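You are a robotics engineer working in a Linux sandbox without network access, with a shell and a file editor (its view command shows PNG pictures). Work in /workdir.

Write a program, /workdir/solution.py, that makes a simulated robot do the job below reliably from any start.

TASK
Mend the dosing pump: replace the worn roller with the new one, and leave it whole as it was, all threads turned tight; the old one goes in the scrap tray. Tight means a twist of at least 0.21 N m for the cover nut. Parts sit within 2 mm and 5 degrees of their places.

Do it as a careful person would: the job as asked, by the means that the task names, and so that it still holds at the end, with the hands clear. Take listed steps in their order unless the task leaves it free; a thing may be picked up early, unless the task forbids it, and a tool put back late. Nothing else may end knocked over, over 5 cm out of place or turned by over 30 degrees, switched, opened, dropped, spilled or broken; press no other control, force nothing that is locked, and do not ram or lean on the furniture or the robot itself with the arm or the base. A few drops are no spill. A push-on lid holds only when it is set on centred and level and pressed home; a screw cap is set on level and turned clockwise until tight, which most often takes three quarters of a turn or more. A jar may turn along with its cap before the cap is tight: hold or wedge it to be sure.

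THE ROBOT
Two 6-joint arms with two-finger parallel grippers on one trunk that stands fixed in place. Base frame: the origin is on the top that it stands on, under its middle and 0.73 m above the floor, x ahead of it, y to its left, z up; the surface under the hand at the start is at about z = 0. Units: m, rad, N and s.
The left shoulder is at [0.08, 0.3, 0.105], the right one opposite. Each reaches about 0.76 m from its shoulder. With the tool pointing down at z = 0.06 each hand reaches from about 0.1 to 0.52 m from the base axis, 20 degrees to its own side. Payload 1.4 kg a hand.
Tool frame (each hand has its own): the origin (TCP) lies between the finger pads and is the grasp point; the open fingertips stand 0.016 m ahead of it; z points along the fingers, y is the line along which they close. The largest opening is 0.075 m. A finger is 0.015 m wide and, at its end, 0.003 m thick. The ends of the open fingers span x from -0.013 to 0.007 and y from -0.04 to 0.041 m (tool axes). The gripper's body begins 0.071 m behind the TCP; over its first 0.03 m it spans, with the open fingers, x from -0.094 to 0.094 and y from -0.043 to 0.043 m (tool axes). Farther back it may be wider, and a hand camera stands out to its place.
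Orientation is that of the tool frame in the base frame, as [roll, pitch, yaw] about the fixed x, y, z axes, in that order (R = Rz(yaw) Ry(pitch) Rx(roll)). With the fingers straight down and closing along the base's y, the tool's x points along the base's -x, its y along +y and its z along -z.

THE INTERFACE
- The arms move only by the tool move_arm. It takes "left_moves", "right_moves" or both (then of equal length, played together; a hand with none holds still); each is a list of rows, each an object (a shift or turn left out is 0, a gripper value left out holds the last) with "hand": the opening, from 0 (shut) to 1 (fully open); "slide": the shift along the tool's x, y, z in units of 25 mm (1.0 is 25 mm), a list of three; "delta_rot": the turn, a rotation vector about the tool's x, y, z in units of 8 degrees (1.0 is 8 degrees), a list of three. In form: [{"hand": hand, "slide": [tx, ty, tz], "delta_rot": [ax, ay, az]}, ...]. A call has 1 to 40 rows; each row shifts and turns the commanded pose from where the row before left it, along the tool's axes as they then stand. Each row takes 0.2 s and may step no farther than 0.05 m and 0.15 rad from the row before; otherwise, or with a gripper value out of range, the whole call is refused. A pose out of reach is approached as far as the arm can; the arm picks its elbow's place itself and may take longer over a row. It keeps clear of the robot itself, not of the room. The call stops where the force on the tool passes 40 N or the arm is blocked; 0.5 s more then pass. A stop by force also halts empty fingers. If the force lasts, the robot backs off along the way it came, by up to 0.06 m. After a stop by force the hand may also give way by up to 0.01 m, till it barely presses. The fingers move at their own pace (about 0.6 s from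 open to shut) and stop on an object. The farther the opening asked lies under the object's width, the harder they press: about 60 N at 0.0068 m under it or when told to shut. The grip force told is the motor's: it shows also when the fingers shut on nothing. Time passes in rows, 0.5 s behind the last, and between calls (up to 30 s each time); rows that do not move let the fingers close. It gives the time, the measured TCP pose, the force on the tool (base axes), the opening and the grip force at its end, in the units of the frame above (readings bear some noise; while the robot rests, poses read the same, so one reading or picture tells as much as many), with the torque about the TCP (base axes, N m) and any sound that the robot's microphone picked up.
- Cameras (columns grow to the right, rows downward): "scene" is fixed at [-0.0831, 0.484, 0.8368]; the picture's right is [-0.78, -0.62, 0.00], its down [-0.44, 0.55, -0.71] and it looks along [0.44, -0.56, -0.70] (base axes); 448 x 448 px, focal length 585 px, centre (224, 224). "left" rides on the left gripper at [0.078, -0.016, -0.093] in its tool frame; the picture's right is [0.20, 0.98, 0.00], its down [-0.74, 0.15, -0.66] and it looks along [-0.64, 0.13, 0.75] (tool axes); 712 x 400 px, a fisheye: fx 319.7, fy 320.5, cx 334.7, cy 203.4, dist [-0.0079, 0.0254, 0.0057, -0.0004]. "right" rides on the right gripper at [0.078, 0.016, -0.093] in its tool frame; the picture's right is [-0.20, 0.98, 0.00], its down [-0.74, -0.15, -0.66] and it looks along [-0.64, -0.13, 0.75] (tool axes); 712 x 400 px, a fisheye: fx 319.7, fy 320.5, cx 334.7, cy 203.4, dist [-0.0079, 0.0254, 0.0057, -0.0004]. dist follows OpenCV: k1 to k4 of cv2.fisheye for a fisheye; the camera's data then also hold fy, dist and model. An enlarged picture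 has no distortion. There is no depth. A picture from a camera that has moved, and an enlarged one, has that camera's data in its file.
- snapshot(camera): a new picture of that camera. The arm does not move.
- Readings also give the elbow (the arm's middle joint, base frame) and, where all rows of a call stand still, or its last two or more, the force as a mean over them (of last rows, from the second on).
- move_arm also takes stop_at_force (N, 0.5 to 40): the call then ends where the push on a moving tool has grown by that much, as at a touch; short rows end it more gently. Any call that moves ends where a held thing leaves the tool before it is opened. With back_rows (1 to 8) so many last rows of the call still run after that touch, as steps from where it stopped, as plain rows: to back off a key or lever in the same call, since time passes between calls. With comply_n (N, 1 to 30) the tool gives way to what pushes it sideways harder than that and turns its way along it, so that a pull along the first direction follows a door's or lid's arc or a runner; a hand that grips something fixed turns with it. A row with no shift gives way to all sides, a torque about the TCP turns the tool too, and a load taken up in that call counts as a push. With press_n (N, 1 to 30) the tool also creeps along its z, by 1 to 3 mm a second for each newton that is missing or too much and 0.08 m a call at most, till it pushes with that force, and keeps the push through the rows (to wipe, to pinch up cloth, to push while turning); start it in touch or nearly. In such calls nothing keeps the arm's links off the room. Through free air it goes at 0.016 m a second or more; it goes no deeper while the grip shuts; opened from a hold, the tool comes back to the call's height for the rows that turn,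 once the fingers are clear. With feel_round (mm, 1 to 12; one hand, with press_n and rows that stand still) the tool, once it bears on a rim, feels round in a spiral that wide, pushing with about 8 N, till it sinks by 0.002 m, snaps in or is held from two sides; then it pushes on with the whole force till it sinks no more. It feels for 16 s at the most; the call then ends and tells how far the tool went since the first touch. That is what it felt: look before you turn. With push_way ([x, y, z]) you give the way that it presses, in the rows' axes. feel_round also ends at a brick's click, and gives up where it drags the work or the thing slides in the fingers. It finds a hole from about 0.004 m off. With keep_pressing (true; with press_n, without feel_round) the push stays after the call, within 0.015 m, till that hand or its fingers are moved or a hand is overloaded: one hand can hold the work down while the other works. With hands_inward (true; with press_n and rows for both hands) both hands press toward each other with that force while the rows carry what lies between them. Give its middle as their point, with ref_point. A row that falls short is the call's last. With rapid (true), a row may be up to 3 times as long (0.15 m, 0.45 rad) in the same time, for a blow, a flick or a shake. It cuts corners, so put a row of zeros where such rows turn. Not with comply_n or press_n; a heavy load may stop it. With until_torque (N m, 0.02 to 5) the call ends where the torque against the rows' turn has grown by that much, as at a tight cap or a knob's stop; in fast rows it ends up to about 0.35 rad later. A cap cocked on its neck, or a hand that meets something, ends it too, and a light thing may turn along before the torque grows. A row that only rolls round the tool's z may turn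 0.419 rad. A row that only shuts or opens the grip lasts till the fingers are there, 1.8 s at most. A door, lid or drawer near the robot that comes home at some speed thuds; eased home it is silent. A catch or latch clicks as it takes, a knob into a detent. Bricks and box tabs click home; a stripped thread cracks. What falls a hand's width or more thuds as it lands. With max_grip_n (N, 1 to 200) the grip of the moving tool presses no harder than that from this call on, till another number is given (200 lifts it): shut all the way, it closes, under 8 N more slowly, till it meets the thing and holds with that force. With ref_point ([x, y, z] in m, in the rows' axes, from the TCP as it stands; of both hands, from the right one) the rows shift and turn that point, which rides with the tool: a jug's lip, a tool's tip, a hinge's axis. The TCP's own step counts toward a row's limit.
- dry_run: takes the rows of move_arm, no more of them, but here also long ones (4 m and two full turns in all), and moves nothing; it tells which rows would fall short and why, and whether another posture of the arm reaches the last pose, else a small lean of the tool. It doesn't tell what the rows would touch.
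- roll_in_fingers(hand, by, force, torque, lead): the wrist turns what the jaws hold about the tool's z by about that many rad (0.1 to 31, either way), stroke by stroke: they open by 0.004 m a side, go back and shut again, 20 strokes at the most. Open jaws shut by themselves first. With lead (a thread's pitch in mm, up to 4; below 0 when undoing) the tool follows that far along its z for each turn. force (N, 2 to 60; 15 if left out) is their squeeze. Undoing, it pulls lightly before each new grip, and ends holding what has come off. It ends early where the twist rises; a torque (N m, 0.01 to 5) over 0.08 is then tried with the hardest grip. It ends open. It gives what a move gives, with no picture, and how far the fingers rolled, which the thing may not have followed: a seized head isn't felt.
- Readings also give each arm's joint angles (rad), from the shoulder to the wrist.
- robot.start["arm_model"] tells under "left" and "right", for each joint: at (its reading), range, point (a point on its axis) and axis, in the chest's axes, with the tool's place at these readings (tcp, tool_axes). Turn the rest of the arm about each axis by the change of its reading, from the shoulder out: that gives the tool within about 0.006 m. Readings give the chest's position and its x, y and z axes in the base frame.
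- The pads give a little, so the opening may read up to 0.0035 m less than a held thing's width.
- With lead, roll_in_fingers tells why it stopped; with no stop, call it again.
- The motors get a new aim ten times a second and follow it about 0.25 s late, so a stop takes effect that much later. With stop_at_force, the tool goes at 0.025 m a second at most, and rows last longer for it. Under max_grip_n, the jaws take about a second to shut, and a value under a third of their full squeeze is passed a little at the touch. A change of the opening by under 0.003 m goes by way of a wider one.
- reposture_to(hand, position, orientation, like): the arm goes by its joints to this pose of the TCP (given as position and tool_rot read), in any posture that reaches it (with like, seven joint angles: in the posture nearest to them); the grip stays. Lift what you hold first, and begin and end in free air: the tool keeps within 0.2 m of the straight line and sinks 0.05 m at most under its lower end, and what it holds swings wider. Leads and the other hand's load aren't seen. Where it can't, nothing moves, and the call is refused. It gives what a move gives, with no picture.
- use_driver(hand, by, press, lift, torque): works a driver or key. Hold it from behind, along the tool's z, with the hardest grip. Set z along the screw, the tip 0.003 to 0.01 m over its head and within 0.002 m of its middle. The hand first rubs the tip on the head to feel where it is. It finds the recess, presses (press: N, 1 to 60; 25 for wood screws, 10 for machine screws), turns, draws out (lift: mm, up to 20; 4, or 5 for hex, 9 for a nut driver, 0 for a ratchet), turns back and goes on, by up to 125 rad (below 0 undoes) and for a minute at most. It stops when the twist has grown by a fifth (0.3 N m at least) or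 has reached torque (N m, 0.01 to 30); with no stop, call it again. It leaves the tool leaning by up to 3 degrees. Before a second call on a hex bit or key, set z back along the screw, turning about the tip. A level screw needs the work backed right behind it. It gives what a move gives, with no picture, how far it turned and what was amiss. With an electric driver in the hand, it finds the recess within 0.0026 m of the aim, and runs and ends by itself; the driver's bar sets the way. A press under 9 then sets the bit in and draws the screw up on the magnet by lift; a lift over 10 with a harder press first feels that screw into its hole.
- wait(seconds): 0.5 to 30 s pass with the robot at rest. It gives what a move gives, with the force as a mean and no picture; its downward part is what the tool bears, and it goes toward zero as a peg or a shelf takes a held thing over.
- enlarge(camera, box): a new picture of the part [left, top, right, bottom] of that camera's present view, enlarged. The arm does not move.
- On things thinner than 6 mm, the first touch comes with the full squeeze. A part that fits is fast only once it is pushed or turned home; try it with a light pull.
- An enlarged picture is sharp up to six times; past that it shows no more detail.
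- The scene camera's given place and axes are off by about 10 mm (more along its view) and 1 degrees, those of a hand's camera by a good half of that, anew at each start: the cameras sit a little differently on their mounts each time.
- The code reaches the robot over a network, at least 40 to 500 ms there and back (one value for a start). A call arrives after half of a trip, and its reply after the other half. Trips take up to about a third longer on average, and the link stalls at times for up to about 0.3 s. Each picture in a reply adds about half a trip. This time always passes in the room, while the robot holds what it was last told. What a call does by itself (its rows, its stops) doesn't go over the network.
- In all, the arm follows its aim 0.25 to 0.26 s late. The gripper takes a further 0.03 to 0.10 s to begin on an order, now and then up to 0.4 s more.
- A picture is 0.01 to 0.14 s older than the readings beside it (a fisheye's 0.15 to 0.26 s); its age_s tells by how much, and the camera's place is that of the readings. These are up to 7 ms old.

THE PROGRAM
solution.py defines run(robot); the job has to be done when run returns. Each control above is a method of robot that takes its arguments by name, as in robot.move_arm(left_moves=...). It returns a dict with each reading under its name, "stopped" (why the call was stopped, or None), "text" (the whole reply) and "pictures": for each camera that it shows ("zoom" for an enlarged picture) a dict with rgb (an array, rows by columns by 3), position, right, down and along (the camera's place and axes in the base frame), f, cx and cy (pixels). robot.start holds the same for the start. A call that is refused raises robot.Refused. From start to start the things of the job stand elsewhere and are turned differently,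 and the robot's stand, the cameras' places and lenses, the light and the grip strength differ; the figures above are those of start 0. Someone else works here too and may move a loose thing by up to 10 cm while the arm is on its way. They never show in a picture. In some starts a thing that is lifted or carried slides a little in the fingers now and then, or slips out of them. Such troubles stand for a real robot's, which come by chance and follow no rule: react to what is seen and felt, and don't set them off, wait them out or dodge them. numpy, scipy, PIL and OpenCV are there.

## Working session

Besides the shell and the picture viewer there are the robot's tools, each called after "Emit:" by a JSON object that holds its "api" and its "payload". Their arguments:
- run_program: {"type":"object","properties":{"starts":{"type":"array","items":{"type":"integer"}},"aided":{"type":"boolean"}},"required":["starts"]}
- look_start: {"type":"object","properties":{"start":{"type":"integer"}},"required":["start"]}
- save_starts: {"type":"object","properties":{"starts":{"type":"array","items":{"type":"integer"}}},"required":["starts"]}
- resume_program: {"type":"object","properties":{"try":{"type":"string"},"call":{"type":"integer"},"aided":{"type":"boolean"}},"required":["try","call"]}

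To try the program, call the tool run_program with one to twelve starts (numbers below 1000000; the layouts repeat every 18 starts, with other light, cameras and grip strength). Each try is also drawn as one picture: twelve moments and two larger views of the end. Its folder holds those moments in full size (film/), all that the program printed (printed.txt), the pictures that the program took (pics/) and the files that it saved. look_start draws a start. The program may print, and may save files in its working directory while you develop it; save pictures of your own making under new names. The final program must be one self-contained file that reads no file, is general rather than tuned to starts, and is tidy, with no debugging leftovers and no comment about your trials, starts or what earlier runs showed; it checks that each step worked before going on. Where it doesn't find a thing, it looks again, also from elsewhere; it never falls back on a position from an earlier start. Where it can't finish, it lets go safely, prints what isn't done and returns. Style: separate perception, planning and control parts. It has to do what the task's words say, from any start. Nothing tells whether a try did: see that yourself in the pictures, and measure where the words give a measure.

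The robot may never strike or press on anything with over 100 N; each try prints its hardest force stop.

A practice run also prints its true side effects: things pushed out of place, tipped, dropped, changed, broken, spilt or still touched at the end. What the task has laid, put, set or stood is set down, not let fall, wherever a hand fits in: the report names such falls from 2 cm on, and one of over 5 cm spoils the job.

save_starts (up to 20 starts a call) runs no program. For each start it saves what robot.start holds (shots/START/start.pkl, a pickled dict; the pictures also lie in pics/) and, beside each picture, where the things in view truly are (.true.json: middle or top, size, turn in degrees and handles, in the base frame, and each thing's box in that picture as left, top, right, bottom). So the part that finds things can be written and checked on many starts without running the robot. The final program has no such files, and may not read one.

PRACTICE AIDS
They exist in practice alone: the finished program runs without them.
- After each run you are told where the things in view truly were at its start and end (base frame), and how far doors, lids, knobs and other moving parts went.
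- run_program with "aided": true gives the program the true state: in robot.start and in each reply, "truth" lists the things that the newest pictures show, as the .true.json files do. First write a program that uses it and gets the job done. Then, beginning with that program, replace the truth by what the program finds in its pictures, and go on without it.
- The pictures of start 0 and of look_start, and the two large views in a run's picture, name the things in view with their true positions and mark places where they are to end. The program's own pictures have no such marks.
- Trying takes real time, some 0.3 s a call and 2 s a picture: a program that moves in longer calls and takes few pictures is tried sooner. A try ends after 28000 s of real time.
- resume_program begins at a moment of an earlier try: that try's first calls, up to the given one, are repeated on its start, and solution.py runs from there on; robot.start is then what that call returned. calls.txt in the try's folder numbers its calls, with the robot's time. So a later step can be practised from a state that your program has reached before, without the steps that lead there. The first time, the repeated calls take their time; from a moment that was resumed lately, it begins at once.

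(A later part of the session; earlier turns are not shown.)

```bash
cd /workdir/dev/src; cat 10_geom.py 20_chain.py 30_shapes.py 35_models.py
```

```text
from dataclasses import dataclass, replace
from itertools import product

import cv2
import numpy as np
from scipy import ndimage
from scipy.spatial import ConvexHull
from scipy.spatial.transform import Rotation

# ======================================================================================
# Geometry
# ======================================================================================

X, Y, Z = np.eye(3)


def unit(v):
    v = np.asarray(v, float)
    return v / np.maximum(np.linalg.norm(v, axis=-1, keepdims=True), 1e-12)


def rot(vector):
    return Rotation.from_rotvec(vector).as_matrix()


def rotvec(matrix):
    return Rotation.from_matrix(matrix[:3, :3]).as_rotvec()


def frame(position=(0, 0, 0), axes=None):
    pose = np.eye(4)
    pose[:3, 3] = position
    if axes is not None:
        pose[:3, :3] = axes
    return pose


def inv(pose):
    return frame(-pose[:3, :3].T @ pose[:3, 3], pose[:3, :3].T)


def apply(pose, points):
    return np.asarray(points) @ pose[:3, :3].T + pose[:3, 3]


def nudged(pose, step):
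    """The pose shifted and turned about its own origin, along the axes of its parent frame."""
    return frame(pose[:3, 3] + step[:3], rot(step[3:]) @ pose[:3, :3])


def difference(pose, other):
    """The step that nudges `other` into `pose`."""
    return np.r_[pose[:3, 3] - other[:3, 3], rotvec(pose[:3, :3] @ other[:3, :3].T)]


def wrap(angle, period=2 * np.pi):
    return (angle + period / 2) % period - period / 2


def raised(pose, height):
    return frame(pose[:3, 3] + height * Z, pose[:3, :3])


def level(position, yaw=0.0):
    return frame(position, rot(Z * yaw))


def yaw_of(pose):
    """The turn about the vertical, read from the y axis, so that it also gives a pitched hand's heading."""
    return np.arctan2(-pose[0, 1], pose[1, 1])


def tilt_of(pose):
    return np.arccos(np.clip(pose[2, 2], -1, 1))


def circle(radius, count):
    angles = np.linspace(0, 2 * np.pi, count, endpoint=False)
    return radius * np.c_[np.cos(angles), np.sin(angles), 0 * angles]


def apart(pose, other):
    return np.linalg.norm(pose[:2, 3] - other[:2, 3])


class Chain:
    """Kinematics of one arm, from the model that the robot gives at the start."""

    USED = [0, 1, 3, 4, 5, 6]

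    def __init__(self, start, side):
        model = start["arm_model"][side]
        chest = frame(start["chest position"], np.array(start["chest axes"]).T)
        self.home = np.array(model["at"])[self.USED]
        self.low, self.high = np.array(model["range"])[self.USED].T
        self.points = apply(chest, np.array(model["point"])[self.USED])
        self.axes = unit(np.array(model["axis"])[self.USED] @ chest[:3, :3].T)
        self.tip = chest @ frame(model["tcp"], Rotation.from_matrix(np.array(model["tool_axes"]).T).as_matrix())

    def links(self, q):
        """A point on each joint's axis, the axes, and the tool's pose."""
        turns = rot(self.axes * (q - self.home)[:, None])
        pose, points, axes = np.eye(4), [], []
        for turn, point, axis in zip(turns, self.points, self.axes):
            points.append(apply(pose, point))
            axes.append(pose[:3, :3] @ axis)
            pose = pose @ frame(point - turn @ point, turn)
        return np.array(points), np.array(axes), pose @ self.tip

    def tool(self, q):
        return self.links(q)[2]

    def jacobian(self, q):
        points, axes, tool = self.links(q)
        return np.vstack([np.cross(axes, tool[:3, 3] - points).T, axes.T]), tool

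    def solve(self, pose, seed, margin=0.0):
        """Joint angles near `seed` that give the pose, or None."""
        q = np.array(seed, float)
        for _ in range(30):
            jacobian, tool = self.jacobian(q)
            error = difference(pose, tool)
            if np.abs(error).max() < 1e-5:
                inside = (q > self.low + margin).all() and (q < self.high - margin).all()
                return q if inside else None
            step = np.linalg.solve(jacobian.T @ jacobian + 1e-6 * np.eye(6), jacobian.T @ error)
            q = np.clip(q + step * min(1.0, 0.5 / np.abs(step).max()), self.low - 0.2, self.high + 0.2)
        return None


class Drum:
    """An upright cylinder or tube, with its edges bevelled. A clear one shows its outline but hides nothing."""

    def __init__(self, radius, bottom, top, bore=0.0, bevel=0.0, at=(0.0, 0.0), clear=False, drawn=True):
        self.radius, self.bottom, self.top, self.bore, self.bevel = radius, bottom, top, bore, bevel
        self.at, self.clear, self.drawn = np.array(at, float), clear, drawn

    def rim(self, radius, height):
        outward = circle(1.0, int(np.clip(radius * 2400, 14, 64)))
        return outward * radius + np.r_[self.at, height], np.cross(Z, outward)

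    def edges(self, eye):
        if not self.drawn:
            return []
        found = []
        for inward, down in sorted({(self.bevel, 0.0), (0.0, self.bevel)}):
            found += [self.rim(self.radius - inward, height) for height in (self.top - down, self.bottom + down)]
            if self.bore:
                found.append(self.rim(self.bore + inward, self.top - down))
        away = eye[:2] - self.at
        if np.hypot(*away) > 1.2 * self.radius:
            for side in (1, -1):
                angle = np.arctan2(away[1], away[0]) + side * np.arccos(self.radius / np.hypot(*away))
                foot = self.at + self.radius * np.array([np.cos(angle), np.sin(angle)])
                found.append(segment(np.r_[foot, self.bottom], np.r_[foot, self.top], 0.002))
        return found

    def hides(self, points, eye, slack=0.0003):
        if self.clear:
            return np.zeros(len(points), bool)
        ray, flat = eye - points, points[:, :2] - self.at
        square, half = (ray[:, :2] ** 2).sum(1) + 1e-12, (flat * ray[:, :2]).sum(1)

        def chord(radius):
            root = np.sqrt(np.maximum(half ** 2 - square * ((flat ** 2).sum(1) - radius ** 2), 0))
            return (-half - root) / square, (-half + root) / square

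        rise = np.where(np.abs(ray[:, 2]) < 1e-9, 1e-9, ray[:, 2])
        levels = (np.array([[self.bottom + slack], [self.top - slack]]) - points[:, 2]) / rise
        enter, leave = chord(self.radius - slack)
        enter = np.maximum(np.maximum(enter, levels.min(0)), 0)
        leave = np.minimum(np.minimum(leave, levels.max(0)), 1)
        hit = leave > enter
        if self.bore:
            first, last = chord(self.bore + slack)
            hit &= (first > enter) | (last < leave)
        return hit

    def distance(self, points):
        radial = np.hypot(*(points[:, :2] - self.at).T)
        sideways = np.maximum(radial - self.radius, self.bore - radial) if self.bore else radial - self.radius
        return outside(np.c_[sideways, np.maximum(self.bottom - points[:, 2], points[:, 2] - self.top)])


class Ring(Drum):
    """A level circle that shows on a face."""

    def __init__(self, radius, height, at=(0.0, 0.0)):
        super().__init__(radius, height, height, at=at, clear=True)

    def edges(self, eye):
        return [self.rim(self.radius, self.top)]


class Block:
    """A box along the axes, with rounded edges. Of a sharp one only the top's edges are drawn."""

    def __init__(self, low, high, rounding=0.0, drawn=True):
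        self.low, self.high, self.rounding, self.drawn = np.array(low, float), np.array(high, float), rounding, drawn
        self.top, self.radius = self.high[2], np.hypot(*self.high[:2])

    def edges(self, eye):
        if not self.drawn:
            return []
        ends, found = np.array([self.low + self.rounding, self.high - self.rounding]), []
        for along in range(3):
            across = [(along + 1) % 3, (along + 2) % 3]
            for corner in ((0, 0), (0, 1), (1, 0), (1, 1)):
                line, signs = ends.copy(), 2 * np.array(corner) - 1
                line[:, across] = ends[corner, across]
                if self.rounding:
                    away = (eye[across] - line[0, across]) * signs
                    spread = np.arccos(min(1.0, self.rounding / np.hypot(*away)))
                    angle = min(wrap(np.arctan2(away[1], away[0]) + np.array([spread, -spread]) - np.pi / 4), key=abs)
                    if abs(angle) > np.pi / 4:
                        continue
                    line[:, across] += self.rounding * signs * [np.cos(angle + np.pi / 4), np.sin(angle + np.pi / 4)]
                elif line[:, 2].min() < self.high[2]:
                    continue
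                found.append(segment(*line, 0.005))
        return found

    def hides(self, points, eye):
        slack = 0.0003 + 0.3 * self.rounding
        ray = np.where(np.abs(eye - points) < 1e-9, 1e-9, eye - points)
        one, other = (self.low + slack - points) / ray, (self.high - slack - points) / ray
        return np.minimum(np.maximum(one, other).min(1), 1) > np.maximum(np.minimum(one, other).max(1), 0)

    def distance(self, points):
        return outside(np.maximum(self.low - points, points - self.high) + self.rounding) - self.rounding


class Hull:
    """A convex body that hides what is behind it, with a margin, and some lines that show on it."""

    def __init__(self, corners, lines=(), margin=0.0012):
        self.planes, self.lines, self.margin = ConvexHull(corners).equations, lines, margin

    def edges(self, eye):
        return [segment(a, b, 0.001) for a, b in self.lines]

    def hides(self, points, eye):
        height = points @ self.planes[:, :3].T + self.planes[:, 3] - self.margin
        rate = (eye - points) @ self.planes[:, :3].T
        cut = -height / np.where(np.abs(rate) < 1e-12, 1e-12, rate)
        enter, leave = np.where(rate < 0, cut, 0).max(1), np.where(rate >= 0, cut, 1).min(1)
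        return np.minimum(leave, 1) > np.maximum(enter, 0)


def segment(a, b, spacing):
    """Sample points and tangents along a straight edge."""
    a, b = np.asarray(a, float), np.asarray(b, float)
    count = max(2, int(np.linalg.norm(b - a) / spacing))
    return np.linspace(a, b, count + 2)[1:-1], np.tile(unit(b - a), (count, 1))


def outside(excess):
    """Signed distance from a box-like region, given the excess over its bounds along each axis."""
    return np.linalg.norm(np.maximum(excess, 0), axis=1) + np.minimum(excess.max(1), 0)


class Body:
    """Solids, or further bodies, that share a pose."""

    def __init__(self, solids, pose=None):
        self.solids, self.pose = list(solids), np.eye(4) if pose is None else pose

    def moved(self, pose):
        return Body(self.solids, pose)

    def edges(self, eye):
        eye = apply(inv(self.pose), eye)
        return [(apply(self.pose, points), tangents @ self.pose[:3, :3].T)
                for solid in self.solids for points, tangents in solid.edges(eye)]

    def hides(self, points, eye):
        points, eye = apply(inv(self.pose), points), apply(inv(self.pose), eye)
        return np.any([solid.hides(points, eye) for solid in self.solids], axis=0)

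    def distance(self, points):
        local = apply(inv(self.pose), points)
        return np.min([solid.distance(local) for solid in self.solids], axis=0)


# ======================================================================================
# Models of the things (m). A thing's origin is the middle of its underside.
# ======================================================================================

HOUSING_TOP, PIN_TOP, SHAFT_TOP = 0.045, 0.081, 0.121
THREAD_LEAD, THREAD_LENGTH = 0.001, 0.006
HOUSING = [Block((-0.07, -0.065, 0.003), (0.07, 0.065, HOUSING_TOP), 0.005),
           Block((-0.06, -0.078, 0), (0.06, 0.078, 0.003))]
HEAD = [Drum(0.0398, HOUSING_TOP, 0.057, bore=0.035), Drum(0.0345, HOUSING_TOP, 0.055, bore=0.029, drawn=False),
        Drum(0.004, 0.049, 0.1042), Drum(0.0028, 0.105, 0.1204), Ring(0.002, SHAFT_TOP)]
PIN_PLACES = [0.02 * np.array([np.cos(angle), np.sin(angle)]) for angle in np.radians([0, 120, 240])]
PINS = [solid for at in PIN_PLACES for solid in (Drum(0.003, 0.049, 0.0801, at=at), Ring(0.002, PIN_TOP, at))]

RED, BLUE, BROWN, WHITE, DARK = (1, -0.5, -0.5), (-1, 0, 1), (0, 1, -1), (0, 0.5, 0.5), (-0.34, -0.33, -0.33)


@dataclass
class Kind:
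    """What is known of one kind of thing."""

    name: str
    solids: list
    patch: tuple            # height and radius of the coloured patch that it is found by
    tint: tuple             # the patch's colour
    contrast: float         # how far the patch stands out in that colour, at the least
    period: float = 0.0     # the turn after which it looks the same; 0 for a round thing
    width: float = 0.0      # between the fingers
    grip: float = 0.0       # height of the fingertips over its underside
    pitches: tuple = ()     # of the hand that grips it (degrees), the best first
    seat: float = 0.0       # height of its underside in the pump
    rest: float = 0.0       # how far above that it comes to rest when it is put on
    post: float = 0.0       # top of the post that it sits on
    ledges: tuple = ()      # heights of its underside at which it can catch on the way down the post

    @property
    def gaps(self):
        """The fingers' opening while they hold it, and while they pass it."""
        return self.width - 0.0015, self.width + 0.01

    @property
    def yaws(self):
        """Turns from which a fit reaches any other."""
        return np.arange(0, self.period or 0.1, np.pi / 9)

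    @property
    def height(self):
        return max(solid.top for solid in self.solids)

    @property
    def radius(self):
        return max(solid.radius for solid in self.solids)


NUT = Kind("cover nut", [Drum(0.0138, 0.003, 0.016, bore=0.00325, bevel=0.0005), Drum(0.006, 0, 0.003, drawn=False)],
           (0.016, 0.014), RED, 0.5, width=0.028, grip=0.0045, pitches=(0, 10, 20), seat=0.109, rest=THREAD_LENGTH, post=SHAFT_TOP, ledges=(SHAFT_TOP,))
COVER = Kind("cover", [Drum(0.0442, 0, 0.051, clear=True), Drum(0.0138, 0.052, 0.064, bore=0.0046)],
             (0.062, 0.014), DARK, 0.25, width=0.028, grip=0.054, pitches=(20, 25, 30),
             seat=HOUSING_TOP, post=SHAFT_TOP, ledges=(0.072, 0.057))
DISC = Kind("rotor disc", [Drum(0.0279, 0, 0.006), Drum(0.01, 0.006, 0.0178, bore=0.0048),
                           *(Ring(0.0035, 0.006, at) for at in PIN_PLACES)],
            (0.006, 0.028), BLUE, 0.45, period=2 * np.pi / 3, width=0.02, grip=0.008, pitches=(15, 20, 25, 30),
            seat=0.073, post=SHAFT_TOP, ledges=(SHAFT_TOP, 0.105, PIN_TOP))
ROLLER = Kind("new roller", [Drum(0.008, 0, 0.024, bore=0.00325, bevel=0.00045)], (0.024, 0.008), WHITE, 0.18,
              width=0.016, grip=0.011, pitches=(10, 0, 20, 30), seat=0.049, post=PIN_TOP, ledges=(PIN_TOP,))
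WORN_ROLLER = replace(ROLLER, name="worn roller", tint=BROWN, contrast=0.25, pitches=(20, 10, 30))

TRAY_HALF, TRAY_FLOOR, TRAY_RIM = np.array([0.0425, 0.055]), 0.004, 0.028
TRAY = Kind("scrap tray",
            [Block((*-TRAY_HALF, -0.001), (*TRAY_HALF, 0)),
             *(Block((*low, 0), (*high, TRAY_RIM))
               for wall in ((0.003, 0.11), (0.085, 0.003))
               for low, high in ((-TRAY_HALF, -TRAY_HALF + wall), (TRAY_HALF - wall, TRAY_HALF)))],
            (0.016, 0.055), RED, 0.5, period=np.pi)

PAD = np.array([0.001, 0, 0.009])
FINGER_NEAR, FINGER_TIP, FINGER_FAR = 0.00665, 0.0157, -0.0037
FINGER_SECTIONS = np.array([(FINGER_TIP, FINGER_FAR, 0.0028), (-0.0122, -0.028, 0.0076),
                            (-0.05, -0.055, 0.024), (-0.071, -0.07, 0.026)])
PALM = [Block((-0.094, -0.085, -0.13), (0.014, 0.085, -0.058), drawn=False),
        Block((0.014, -0.043, -0.13), (0.105, 0.043, -0.071), drawn=False)]


def finger_section(z, gap):
    """The corners of a cut through the finger on the tool's +y side."""
    far, thickness = (np.interp(-z, -FINGER_SECTIONS[:, 0], FINGER_SECTIONS[:, k]) for k in (1, 2))
    return np.array([(x, gap / 2 + y, z) for x in (FINGER_NEAR, far) for y in (0, thickness)])


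def finger_solids(gap):
    """The hand in the tool's frame, with the edges that its camera sees of the open fingers."""
    solids = PALM[:1]
    back = np.array([(6.65, 3.0, 13.5), (6.65, 7.6, -12.2), (6.65, 13.8, -27)]) / 1000 + Y * gap / 2
    face = np.array([(6.65, 0, 14.9), (-3.7, 0, 14.9), (-4.7, 0, 14.5), (-11.3, 0, 7.5), (-20.25, 0, -3.3)]) / 1000
    face = face + Y * gap / 2
    for mirror in ([1, 1, 1], [1, -1, 1]):
        cuts = [finger_section(z, gap) * mirror for z in FINGER_SECTIONS[:, 0]]
        lines = [line * mirror for line in (back[:2], back[1:], face[:2], face[2:4], face[3:])]
        solids += [Hull(np.vstack(cuts[:2]), lines), Hull(np.vstack(cuts[1:]))]
    return solids


def hand_points(gap):
    """Points on the hand's surface, in the tool's frame."""
    finger = []
    for z in FINGER_TIP - np.r_[0:45:3, 45:70:6] / 1000:
        corners = finger_section(z, gap)
        finger += [np.linspace(corners[k], corners[k + 2], 12) for k in (0, 1)]
    palm = [np.stack(np.meshgrid(*np.linspace(block.low[:2], block.high[:2], 8).T, [block.low[2], block.high[2]]), -1)
            for block in PALM]
    return np.vstack([*finger, np.vstack(finger) * [1, -1, 1], *(points.reshape(-1, 3) for points in palm)])


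class Thing:
    """One loose thing. Its pose is None while it is not known."""

    def __init__(self, kind):
        self.kind, self.pose, self.seat, self.seated = kind, None, None, False
        self.last_place, self.missed_at = None, []

    @property
    def body(self):
        return Body(self.kind.solids, self.pose)

    @property
    def lift(self):
        """How far it is above its seat."""
        return self.pose[2, 3] - self.kind.seat

    def forget(self):
        self.last_place, self.pose, self.seated = self.pose[:3, 3], None, False


GRID_STEP = 0.002
TABLE = np.stack(np.broadcast_arrays(*np.ogrid[0.06:0.56:GRID_STEP, -0.44:0.26:GRID_STEP], 0.0), -1)


def on_table(values, points):
    """The values of the table's cells under the points."""
    cells = np.moveaxis((points - TABLE[0, 0])[..., :2], -1, 0) / GRID_STEP
    return ndimage.map_coordinates(values, cells, order=0, mode="nearest")


class Ground:
    """How often the pictures have shown each cell of the table, and how often it looked bare."""

    def __init__(self):
        self.shown, self.looked_bare = np.zeros((2, *TABLE.shape[:2]), int)

    @property
    def bare(self):
        return ndimage.uniform_filter(1.0 * (2 * self.looked_bare > self.shown), 5) > 0.5

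    def clearance(self):
        """For each cell, the distance to the nearest one that is not known to be bare."""
        return ndimage.distance_transform_edt(np.pad(self.bare, 1))[1:-1, 1:-1] * GRID_STEP

    def headroom(self, points):
        """Heights over the clutter, which is taken to rise steeply from the edge of the bare table."""
        clutter = 1.4 * GRID_STEP * ndimage.distance_transform_edt(~self.bare) * (self.shown > 0)
        return points[..., 2] - on_table(clutter, points)


class Bench:
    """What is believed to be where."""

    def __init__(self):
        self.nut, self.cover, self.disc, self.worn, self.roller, self.tray = self.things = [
            Thing(kind) for kind in (NUT, COVER, DISC, WORN_ROLLER, ROLLER, TRAY)]
        self.pump, self.rotor, self.sound_rollers = None, None, []
        self.ground, self.load, self.hold = Ground(), None, None

    def seat(self, thing, at=(0.0, 0.0), yaw=0.0):
        """Notes a thing as sitting in the pump."""
        thing.pose = thing.seat = self.pump @ level((*at, thing.kind.seat), yaw)
        thing.seated = True

    def pump_body(self, without=None):
        solids = HOUSING + HEAD + self.sound_rollers
        solids += [] if self.rotor is None else [Body(PINS, level((0, 0, 0), self.rotor))]
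        solids += [Body(thing.kind.solids if self.rotor is not None else round_solids(thing.kind),
                        inv(self.pump) @ thing.pose) for thing in self.things if thing.seated and thing is not without]
        return Body(solids, self.pump)

    def loose_bodies(self, without=None):
        return [thing.body for thing in self.things if thing.pose is not None and not thing.seated and thing is not without]

    def bodies(self, without=None):
        return ([] if self.pump is None else [self.pump_body(without)]) + self.loose_bodies(without)


def round_solids(kind):
    """The solids that look the same however the thing is turned."""
    return [solid for solid in kind.solids if not solid.at.any()]
```

```bash
cd /workdir/dev/src; cat 40_vision.py 45_calib.py
```

```text
# ======================================================================================
# Perception
# ======================================================================================


class Camera:
    """A pinhole camera at some pose, and the bodies that ride with it, in its frame."""

    def __init__(self, pose, focal, centre, size, riders):
        self.pose, self.focal, self.centre, self.size, self.riders = pose, focal, centre, size, riders

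    @property
    def eye(self):
        return self.pose[:3, 3]

    def depth(self, points):
        return (np.asarray(points) - self.eye) @ self.pose[:3, 2]

    def project(self, points):
        local = apply(inv(self.pose), points)
        return self.centre + self.focal * local[..., :2] / np.maximum(local[..., 2:], 1e-3)

    def shows(self, points, bodies=()):
        pixels = self.project(points)
        seen = (self.depth(points) > 0.02) & (pixels > 3).all(1) & (pixels < self.size - 4).all(1)
        for body in [*(Body([rider], self.pose) for rider in self.riders), *bodies]:
            seen[seen] &= ~body.hides(points[seen], self.eye)
        return seen


class View(Camera):
    """An undistorted picture, taken by the hand's camera at these joint angles."""

    BINS = 8

    def __init__(self, picture, pose, joints, riders):
        self.rgb = np.asarray(picture["rgb"])[..., :3]
        super().__init__(pose, float(picture["f"]), np.array([picture["cx"], picture["cy"]]) - 0.5,
                         np.array(self.rgb.shape[1::-1]), riders)
        self.joints, self._gaps = joints, None
        self.smooth = cv2.GaussianBlur(self.rgb.astype(np.float32), (0, 0), 1.0)

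    def sample(self, pixels):
        pixels = np.asarray(pixels, np.float32)
        grid = pixels.reshape(len(pixels), -1, 2)
        colours = cv2.remap(self.smooth, grid[..., 0], grid[..., 1], cv2.INTER_LINEAR, borderMode=cv2.BORDER_REPLICATE)
        return colours.reshape(pixels.shape[:-1] + (3,))

    def tone(self, points, tint):
        """The colour at the points, as a weighted sum of the logarithms of red, green and blue."""
        return np.log(self.sample(self.project(points)) + 6) @ np.array(tint, np.float32)

    def flow(self, points, pivot):
        """How the points' pixels move as their body is nudged about `pivot` (points by 2 by 6)."""
        local = apply(inv(self.pose), points)
        by_shift = (self.pose[:3, :2].T - (local[:, :2] / local[:, 2:])[:, :, None] * self.pose[:3, 2])
        by_shift = by_shift * self.focal / local[:, 2, None, None]
        return np.concatenate([by_shift, np.cross((points - pivot)[:, None], by_shift)], axis=2)

    def edge_gaps(self):
        """For each direction, every pixel's distance to the nearest edge with that normal."""
        if self._gaps is None:
            dx, dy = (cv2.Sobel(self.smooth, cv2.CV_32F, *order, scale=4) for order in ((1, 0), (0, 1)))
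            strongest = (dx ** 2 + dy ** 2).argmax(2)[..., None]
            dx, dy = (np.take_along_axis(d, strongest, 2)[..., 0] for d in (dx, dy))
            edges = cv2.Canny(dx.astype(np.int16), dy.astype(np.int16), 60, 110, L2gradient=True) > 0
            normal = np.arctan2(dy, dx)
            self._gaps = np.array([
                cv2.distanceTransform(
                    (~(edges & (np.abs(wrap(normal - k * np.pi / self.BINS, np.pi)) < 0.33))).astype(np.uint8),
                    cv2.DIST_L2, 3)
                for k in range(self.BINS)])
        return self._gaps

    def edge_offsets(self, pixels, normals, reach):
        """Along each normal, the offset of the likeliest edge within reach, and its contrast."""
        steps = np.arange(-reach - 1, reach + 1.01, 0.5)
        line, along = pixels[:, None] + normals[:, None] * steps[:, None], normals[:, None, ::-1] * [1, -1]
        profile = sum(self.sample(line + k * along) for k in (-2, 0, 2)) / 3
        slope = np.linalg.norm(profile[:, 2:] - profile[:, :-2], axis=2)
        before, here, after = slope[:, :-2], slope[:, 1:-1], slope[:, 2:]
        merit = np.sqrt(np.minimum(here, 30)) * np.exp(-(steps[2:-2] / reach) ** 2) * ((here > before) & (here >= after))
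        best = np.arange(len(pixels)), merit.argmax(1)
        fraction = (before - after)[best] / np.minimum((before - 2 * here + after)[best], -1e-6)
        return steps[2:-2][best[1]] + 0.25 * np.clip(fraction, -1, 1), here[best] * (merit[best] > 0)


class Fit:
    """A body's pose as a picture shows it; `information` is what the picture alone tells about it."""

    def __init__(self, pose, information, score, count):
        self.pose, self.information, self.score, self.count = pose, information, score, count


def outline(view, body, others, solid=True):
    """The body's edge points that the view shows, with their pixels and image normals."""
    points, tangents = (np.vstack(column) for column in zip(*body.edges(view.eye)))
    seen = view.shows(points, [*others, body] if solid else others)
    points, tangents = points[seen], tangents[seen]
    pixels = view.project(points)
    return points, pixels, unit(view.project(points + 1e-4 * tangents) - pixels)[:, ::-1] * [1, -1]


def coarse_steps(view, points, pixels, normals, flow, spread, count):
    """Searches the whole spread of a pose for the nudges that lay the outline on edges."""
    rng = np.random.default_rng(0)
    pick = rng.permutation(len(points))[:160]
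    pixels, flow, gaps = pixels[pick], flow[pick], view.edge_gaps()
    bins = np.round(np.arctan2(normals[pick, 1], normals[pick, 0]) / np.pi * view.BINS).astype(int) % view.BINS
    root = np.linalg.cholesky(spread + 1e-14 * np.eye(6))
    motion = (flow @ root).reshape(-1, 6)
    strengths, ways = np.linalg.eigh(motion.T @ motion / len(pixels))
    strengths = np.sqrt(np.maximum(strengths, 1e-9))
    blur, draws = max(2.0, strengths.max() / 4), rng.normal(size=(2500, 6)) * 1.2
    draws[0] = 0
    while True:
        at = np.round(pixels + (draws @ motion.T).reshape(len(draws), -1, 2)).astype(int)
        at = np.clip(at, 0, view.size - 1)
        gap = gaps[bins, at[..., 1], at[..., 0]]
        merit = (1 / (1 + (gap / blur) ** 2) + 1 / (1 + (gap / 2) ** 2)).mean(1) - 0.004 * (draws ** 2).sum(1)
        draws = draws[np.argsort(-merit)[:60]]
        if blur < 1.2:
            break
        blur *= 0.7
        jitter = (rng.normal(size=(1500, 6)) * np.minimum(0.6, blur * 1.2 / strengths)) @ ways.T
        draws = np.vstack([draws, np.repeat(draws, 25, 0) + jitter])
    chosen = []
    for draw in draws:
        if all(np.linalg.norm(motion @ (draw - other)) > 2.5 * np.sqrt(len(pixels)) for other in chosen):
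            chosen.append(draw)
    return [root @ draw for draw in chosen[:count]]


def refine(view, body, prior, spread, others, solid):
    """Pulls the outline onto the nearest edges, against the prior."""
    stiffness = np.linalg.inv(spread + 1e-14 * np.eye(6))
    for reach in (6, 5, 4, 3, 3, 2.5):
        points, pixels, normals = outline(view, body, others, solid)
        if len(points) < 12:
            return None
        offsets, contrast = view.edge_offsets(pixels, normals, reach)
        rows = np.einsum("ni,nij->nj", normals, view.flow(points, body.pose[:3, 3]))
        blur = 0.5 + 0.00008 * view.focal / view.depth(points)
        trust = np.minimum(contrast / 8, 1) ** 2 / blur ** 2 / max(1.0, len(points) / 40)
        step, drift = np.zeros(6), difference(body.pose, prior)
        for _ in range(4):
            weights = trust / (1 + ((offsets - rows @ step) / (blur * reach / 2.5)) ** 2)
            information = rows.T @ (rows * weights[:, None])
            step = np.linalg.solve(information + stiffness, rows.T @ (weights * offsets) - stiffness @ drift)
        body = body.moved(nudged(body.pose, step))
    matched = (np.abs(offsets - rows @ step) < 1.5 * blur) & (contrast > 2.5)
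    return Fit(body.pose, information, matched.mean(), int(matched.sum()))


def align(view, body, spread, others=(), solid=True):
    """Fits a body to the picture, starting from its pose, whose error has the covariance `spread`."""
    points, pixels, normals = outline(view, body, others, solid)
    if len(points) < 12:
        return None
    steps = [np.zeros(6), *coarse_steps(view, points, pixels, normals, view.flow(points, body.pose[:3, 3]), spread, 3)]
    fits = [refine(view, body.moved(nudged(body.pose, step)), body.pose, spread, others, solid) for step in steps]

    def merit(fit):
        drift = difference(fit.pose, body.pose)
        return fit.score - 0.003 * drift @ np.linalg.solve(spread + 1e-14 * np.eye(6), drift)

    return max(filter(None, fits), key=merit, default=None)


def spread_of(shift, turn, axes=np.eye(3)):
    """A pose's covariance from its standard deviations along (m) and about (degrees) the given axes."""
    both = np.kron(np.eye(2), axes)
    return both @ np.diag(np.r_[np.ones(3) * shift, np.radians(np.ones(3) * turn)] ** 2) @ both.T


def carry_over(origin, point):
    """Turns a nudge about `origin` into the same motion as a nudge about `point`."""
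    matrix = np.eye(6)
    matrix[:3, 3:] = np.cross(np.eye(3), point - origin).T
    return matrix


def camera_pose(picture):
    axes = np.c_[picture["right"], picture["down"], picture["along"]]
    return frame(picture["position"], Rotation.from_matrix(axes).as_matrix())


class Calibration:
    """A Kalman filter for where the hand and its camera truly are, given the joints' readings.

    It learns from pictures of the pump, which stands level and fixes the frame, and of the fingers.
    """

    OFFSET, SAG, PLAY, MOUNT, BASE, LOCAL = (
        slice(0, 6), slice(6, 9), slice(9, 10), slice(10, 16), slice(16, 22), slice(22, 28))
    LOCAL_SIGMA = 0.002

    def __init__(self, chain, mount):
        self.chain, self.given_mount, self.last_way = chain, mount, 0.0
        self.state = np.zeros(28)
        self.state[self.SAG], self.state[self.PLAY] = (0.01, 0.05, 0.0), -0.002
        self.spread = np.diag(np.r_[[0.02] * 3, [0.03] * 3, 0.02, 0.04, 0.04, 0.0015, [0.004] * 3, [0.009] * 3,
                                    0.02, 0.02, 0.002, 1e-4, 1e-4, 0.05, [self.LOCAL_SIGMA] * 6] ** 2)

    @property
    def mount(self):
        return nudged(self.given_mount, self.state[self.MOUNT])

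    @property
    def base(self):
        return nudged(np.eye(4), self.state[self.BASE])

    def joint_terms(self, q):
        """The matrix that turns the state into the joints' errors at this posture."""
        points, axes, tool = self.chain.links(q)
        terms = np.zeros((6, len(self.state)))
        terms[:, self.OFFSET] = terms[:, self.LOCAL] = np.eye(6)
        levers = np.cross(apply(tool, [0, 0, -0.11]) - points[1:4], -Z)
        terms[1:4, self.SAG] = np.diag((levers * axes[1:4]).sum(1) - [0.25, 0.22, 0.0])
        terms[0, self.PLAY] = self.last_way
        return terms

    def tool(self, q):
        return self.base @ self.chain.tool(q + self.joint_terms(q) @ self.state)

    def camera(self, q):
        return self.tool(q) @ self.mount

    def joints_for(self, tool, seed, margin=0.0):
        """The readings at which the hand truly has this pose, or None."""
        true = self.chain.solve(inv(self.base) @ tool, seed, -0.15)
        if true is None:
            return None
        q = true - self.joint_terms(true - self.state[self.OFFSET]) @ self.state
        return q if (q > self.chain.low + margin).all() and (q < self.chain.high - margin).all() else None

    def sensitivity(self, q, point):
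        """How the camera moves, as a nudge about `point`, for each change of the state."""
        terms = self.joint_terms(q)
        jacobian, tool = self.chain.jacobian(q + terms @ self.state)
        tool = self.base @ tool
        matrix = carry_over(tool[:3, 3], point) @ np.kron(np.eye(2), self.base[:3, :3]) @ jacobian @ terms
        matrix[:, self.MOUNT] = carry_over((tool @ self.mount)[:3, 3], point) @ np.kron(np.eye(2), tool[:3, :3])
        matrix[:, self.BASE] = carry_over(self.base[:3, 3], point)
        return matrix

    def view_spread(self, q, point):
        matrix = self.sensitivity(q, point)
        return matrix @ self.spread @ matrix.T

    def moved(self, before, after):
        """The errors that belong to one posture fade as the arm leaves it."""
        change = after - before
        self.last_way = float(np.clip(self.last_way + change[0] / 0.003, -1, 1))
        keep = np.exp(-0.1 * np.abs(change).any() - np.linalg.norm(change) / 0.3)
        fade = np.ones(len(self.state))
        fade[self.LOCAL] = keep
        self.state, self.spread = self.state * fade, self.spread * np.outer(fade, fade)
        self.spread[self.LOCAL, self.LOCAL] += np.eye(6) * (1 - keep ** 2) * self.LOCAL_SIGMA ** 2

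    def update(self, measure):
        """`measure` gives, at the present state, the error, its sensitivity and its information."""
        prior, stiffness = self.state.copy(), np.linalg.inv(self.spread)
        for _ in range(4):
            error, matrix, information = measure()
            total = stiffness + matrix.T @ information @ matrix
            self.state = self.state + np.linalg.solve(
                total, matrix.T @ information @ error + stiffness @ (prior - self.state))
        self.spread = np.linalg.inv(total)
        self.spread = (self.spread + self.spread.T) / 2

    def learn_fixed(self, view, fit, true_pose):
        """Takes in that a body known to be at `true_pose` was seen at the fitted pose."""
        seen = inv(view.pose) @ fit.pose
        self.update(lambda: (difference(true_pose, self.camera(view.joints) @ seen),
                             self.sensitivity(view.joints, true_pose[:3, 3]), fit.information))
        view.pose = self.camera(view.joints)

    def learn_fingers(self, view, fit):
        """Takes in where the fingers, which mark the tool's frame, were seen."""
        seen, axes = inv(view.pose) @ fit.pose, np.kron(np.eye(2), fit.pose[:3, :3])

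        def measure():
            matrix = np.zeros((6, len(self.state)))
            matrix[:, self.MOUNT] = carry_over(self.mount[:3, 3], np.zeros(3))
            return difference(np.eye(4), self.mount @ seen), matrix, axes.T @ fit.information @ axes

        self.update(measure)
```

```bash
cd /workdir/dev/src; cat 50_detect.py
```

```text
def bare_table(view, bodies):
    """The cells of the table that the view shows, and those that look bare: smooth, grey and lit like most."""
    shown = view.shows(TABLE.reshape(-1, 3), bodies).reshape(TABLE.shape[:2])
    pixels = view.project(TABLE)
    gaps = ndimage.map_coordinates(view.edge_gaps().min(0), [pixels[..., 1], pixels[..., 0]], order=0)
    colour = np.log(view.sample(pixels) + 6)
    grey = shown & (gaps > 2) & (np.ptp(colour, axis=2) < 0.3) & (colour.max(2) < np.log(250))
    near = grey & (view.depth(TABLE) < 0.45)
    if not near.any():
        return shown, near
    change = colour - np.median(colour[near], axis=0)
    return shown, grey & (np.ptp(change, axis=2) < 0.11) & (np.abs(change.mean(2) + 0.25) < 0.58)


def standout(view, kind, feet):
    """How clearly the kind's coloured ring shows, if the thing stands at each of these places."""
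    middle = feet + Z * kind.patch[0]
    inner, outer = (np.sort([view.tone(middle + spoke, kind.tint) for spoke in circle(share * kind.patch[1], 12)], axis=0)
                    for share in (0.72, 1.45))
    # Much else is white, so a white ring has to show its dark bore as well.
    return inner[2] - (np.maximum(outer[4], view.tone(middle, WHITE)) if kind.tint == WHITE else outer[4])


def patches(view, kind, floor, bodies=()):
    """The places on this floor at which the kind's colours show; the clearest first."""
    feet = TABLE + Z * floor
    response = ndimage.uniform_filter(standout(view, kind, feet), round(kind.patch[1] / GRID_STEP / 4))
    peaks = (response == ndimage.maximum_filter(response, round(2 * kind.patch[1] / GRID_STEP))) & (response > kind.contrast)
    found = feet[peaks][np.argsort(-response[peaks])]
    return found[view.shows(found + Z * kind.patch[0], bodies)]


def sum_under(values, mask):
    return cv2.filter2D(values, -1, 1.0 * mask, borderType=cv2.BORDER_CONSTANT)


def red_tray(view, bodies):
    """The pose at which the tray's floor and rim best match what is red in the view, or None."""
    layers = []
    for height in (0.002, TRAY_RIM - 0.002):
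        points = TABLE + Z * height
        shown = view.shows(points.reshape(-1, 3), bodies).reshape(TABLE.shape[:2])
        red = ndimage.binary_closing(shown & (view.tone(points, RED) > TRAY.contrast), np.ones((3, 3)), iterations=4)
        layers.append((2.0 * red - 1) * shown)
    evidence, cells = np.min(layers, axis=0), np.stack(np.mgrid[-44:45, -44:45], -1) * GRID_STEP
    best, pose = 0.48, None
    for yaw in np.radians(np.arange(0, 180, 4)):
        beyond = (np.abs(cells @ rot(Z * yaw)[:2, :2]) - TRAY_HALF).max(2)
        inside, round_it = beyond < 0, (beyond > 0.005) & (beyond < 0.02)
        match = (sum_under(evidence, inside) - sum_under(np.maximum(evidence, 0), round_it)) / inside.sum()
        if match.max() > best:
            best, pose = match.max(), level(TABLE.reshape(-1, 3)[match.argmax()], yaw)
    return pose


def best_fit(fits, least=0.55):
    """The best of the fits, if it is good enough."""
    return max((fit for fit in fits if fit and fit.score >= least), key=lambda fit: fit.score, default=None)


def levelled(pose):
    return level(pose[:3, 3], yaw_of(pose))


class Eyes:
    """Turns the hand camera's pictures into beliefs about the bench and the arm."""

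    def __init__(self, arm, bench):
        self.arm, self.bench, self.calibration = arm, bench, arm.calibration

    def look(self, point=None, radius=0.1):
        view = self.arm.picture(point, radius)
        self.place_load(view)
        return view

    def tool_in(self, view):
        return view.pose @ inv(self.calibration.mount)

    def place_load(self, view):
        if self.bench.load:
            self.bench.load.pose = self.tool_in(view) @ self.bench.hold

    def see_fingers(self):
        """Learns how the camera sits on the hand."""
        calibration = self.calibration
        view = self.look(apply(self.arm.tool, [0, 0, -0.005]), 0.055)
        view.riders, fingers = [], Body(finger_solids(self.arm.gap), self.arm.tool)
        matrix = np.kron(np.eye(2), fingers.pose[:3, :3]) @ carry_over(calibration.mount[:3, 3], np.zeros(3))
        spread = matrix @ calibration.spread[calibration.MOUNT, calibration.MOUNT] @ matrix.T
        fit = best_fit([align(view, fingers, spread, solid=False)], 0.7)
        if fit:
            calibration.learn_fingers(view, fit)
        return bool(fit)

    def find_pump(self, view):
        """Looks for the closed pump under a red nut. The housing tells it from a drawing."""
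        bench = self.bench
        head = HEAD + [Body(round_solids(kind), frame(Z * kind.seat)) for kind in (DISC, COVER, NUT)]
        for top in patches(view, NUT, NUT.seat)[:4] + Z * NUT.height:
            ray, foot = unit(top - view.eye), top * [1, 1, 0]
            spread = spread_of(0.004, (2.5, 2.5, 0))
            spread[:3, :3] += np.outer(ray, ray) * 0.018 ** 2
            shift = carry_over(top, foot)
            rough = best_fit([align(view, Body(head, frame(foot)), shift @ spread @ shift.T)], 0.45)
            if rough is None:
                continue
            shift = carry_over(apply(rough.pose, 0.08 * Z), rough.pose[:3, 3])
            spread = shift @ spread_of(0.002, (1.5, 1.5, 6)) @ shift.T
            fit = best_fit(align(view, Body(HOUSING + head, rough.pose @ level((0, 0, 0), yaw)), spread)
                           for yaw in np.radians(np.arange(-75, 91, 15)))
            if fit and fit.count > 150:
                bench.pump = level(fit.pose[:3, 3] * [1, 1, 0], yaw_of(fit.pose))
                for thing in (bench.disc, bench.cover, bench.nut):
                    bench.seat(thing)
                self.calibration.learn_fixed(view, fit, bench.pump)
                return True
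        return False

    def see_pump(self, view, without=None):
        """Corrects the arm's calibration, and the view's pose, by the pump."""
        bench = self.bench
        spread = self.calibration.view_spread(view.joints, bench.pump[:3, 3])
        fit = best_fit([align(view, bench.pump_body(without), spread, bench.loose_bodies())], 0.5)
        if fit is None or fit.count < 60:
            return False
        self.calibration.learn_fixed(view, fit, bench.pump)
        self.place_load(view)
        return True

    def see_rotor(self, view):
        """Finds how the rotor stands, by the ends of its pins in the disc."""
        bench = self.bench
        rotor = PINS + [Body(DISC.solids, frame(Z * DISC.seat))]
        spread = spread_of(0.0005, (0.2, 0.2, 6))
        fit = best_fit(align(view, Body(rotor, bench.pump @ level((0, 0, 0), yaw)), spread, [Body(HEAD, bench.pump)])
                       for yaw in np.radians(np.arange(0, 120, 15)))
        if fit:
            bench.rotor = yaw_of(inv(bench.pump) @ fit.pose)
            bench.seat(bench.disc, yaw=bench.rotor)
        return bool(fit)

    def see_rollers(self, view):
        """Tells the brown, worn roller from the two sound ones."""
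        bench = self.bench
        places = [rot(Z * bench.rotor)[:2, :2] @ at for at in PIN_PLACES]
        tones = []
        for at in places:
            top = apply(bench.pump, Ring(0.006, 0, at).rim(0.006, ROLLER.seat + ROLLER.height)[0])
            top = top[view.shows(top, [Body(HEAD, bench.pump), Body(PINS, bench.pump @ level((0, 0, 0), bench.rotor))])]
            if len(top) < 4:
                return False
            tones.append(np.median(view.tone(top, BROWN)))
        *sound, worn = np.argsort(tones)
        if tones[worn] - tones[sound[-1]] < WORN_ROLLER.contrast:
            return False
        bench.sound_rollers = [Body(ROLLER.solids, frame((*places[k], ROLLER.seat))) for k in sound]
        bench.seat(bench.worn, places[worn], bench.rotor)
        bench.roller.seat = bench.worn.seat
        return True

    def fit_thing(self, view, thing, pose, shift, turn, lift=0.0005):
        tilt = 100 * shift + 0.25
        spread = self.calibration.view_spread(view.joints, pose[:3, 3]) + spread_of((shift, shift, lift), (tilt, tilt, turn))
        fit = align(view, Body(thing.kind.solids, pose), spread, self.bench.bodies(thing))
        return fit if fit and fit.count >= 20 else None

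    def see_ground(self, view):
        shown, bare = bare_table(view, self.bench.bodies())
        self.bench.ground.shown += shown
        self.bench.ground.looked_bare += bare

    def fit_loose(self, view, thing, pose, shift, turn, plain=1.0):
        """Fits a thing on the table near a pose. Its colours have to bear out a score below `plain`."""
        fit = self.fit_thing(view, thing, pose, shift, turn * bool(thing.kind.period))
        if fit and (fit.score > plain or standout(view, thing.kind, fit.pose[None, :3, 3])[0] > thing.kind.contrast):
            return fit
        return None

    def find(self, view, thing):
        """Looks in this view for a thing that stands free on the bare table."""
        kind, bodies = thing.kind, self.bench.bodies(thing)
        if kind is TRAY:
            thing.pose = red_tray(view, bodies)
            return thing.pose is not None
        shown, bare = bare_table(view, bodies)
        surround = np.vstack([circle(kind.radius + gap, 24) for gap in (0.006, 0.012, 0.02)])
        feet, candidates = [], patches(view, kind, 0.0, bodies)
        for foot in candidates:
            around = foot + surround
            around = around[on_table(shown, around) & ~Body(kind.solids, frame(foot)).hides(around, view.eye)]
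            if (on_table(bare, around).sum() > 0.4 * len(around) + 3
                    and (np.linalg.norm(candidates - foot, axis=1) < 0.03).sum() < 3
                    and Body(bodies).distance(foot[None] + 0.002 * Z)[0] > kind.radius - 0.004
                    and all(np.linalg.norm(foot - place) > 0.012 for place in thing.missed_at)):
                feet.append(foot)
        fit = best_fit(self.fit_loose(view, thing, level(foot, yaw), 0.3 * kind.patch[1], 7)
                       for foot in feet[:4] for yaw in kind.yaws)
        if fit:
            thing.pose, thing.seated = levelled(fit.pose), False
        return bool(fit)

    def find_on_post(self, view, thing):
        """Looks in this view for a part that has dropped back over its post."""
        kind = thing.kind
        if thing.seat is None or np.linalg.norm((thing.last_place - thing.seat[:3, 3])[:2]) > 0.03:
            return False
        fit = best_fit((self.fit_thing(view, thing, raised(thing.seat, height - kind.seat) @ level((0, 0, 0), yaw),
                                       0.0005, 7 * bool(kind.period), 0.004)
                        for height in (kind.seat, *kind.ledges[1:]) for yaw in kind.yaws), 0.65)
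        if fit:
            thing.pose, thing.seated = level(np.r_[thing.seat[:2, 3], fit.pose[2, 3]], yaw_of(fit.pose)), True
        return bool(fit)

    def see_again(self, thing):
        """Measures a thing from close by, unless it is hidden; forgets it if it has gone."""
        bench = self.bench
        if thing.seated:
            return self.see_seated(thing)
        view = self.look(apply(thing.pose, Z * thing.kind.patch[0]), 0.045 + thing.kind.patch[1])
        if len(outline(view, thing.body, bench.bodies(thing))[0]) < 35:
            return True
        fit = best_fit(self.fit_loose(view, thing, thing.pose, shift, 4, 0.7) for shift in (0.002, 0.005))
        if fit:
            thing.pose = levelled(fit.pose)
        else:
            thing.missed_at.append(thing.pose[:3, 3])
            thing.forget()
        return bool(fit)

    def see_seated(self, thing):
        """Measures how high a part sits on its post; forgets it if it is not there."""
        view = self.look(apply(self.bench.pump, 0.075 * Z), 0.075)
        if not self.see_pump(view, thing):
            return False
        fit = best_fit([self.fit_thing(view, thing, thing.pose, 0.0005, 1.5 * bool(thing.kind.period), 0.003)], 0.45)
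        if fit:
            thing.pose = raised(thing.pose, max(fit.pose[2, 3], thing.kind.seat) - thing.pose[2, 3])
        else:
            thing.forget()
        return bool(fit)

    def see_load(self, view):
        """Measures how the fingers hold their load: they centre it, but it can slide and swing between them."""
        bench, tool = self.bench, self.tool_in(view)
        load = bench.load
        shift = carry_over(apply(tool, PAD), load.pose[:3, 3])
        spread = shift @ spread_of((0.003, 0.0004, 0.003), (0.8, 4, 0.8), tool[:3, :3]) @ shift.T
        spread += spread_of(0, (0, 0, 4 * bool(load.kind.period)), load.pose[:3, :3])
        fit = best_fit([align(view, load.body, spread, bench.bodies(load))], 0.45)
        if fit:
            load.pose, bench.hold = fit.pose, inv(tool) @ fit.pose
        return bool(fit)
```

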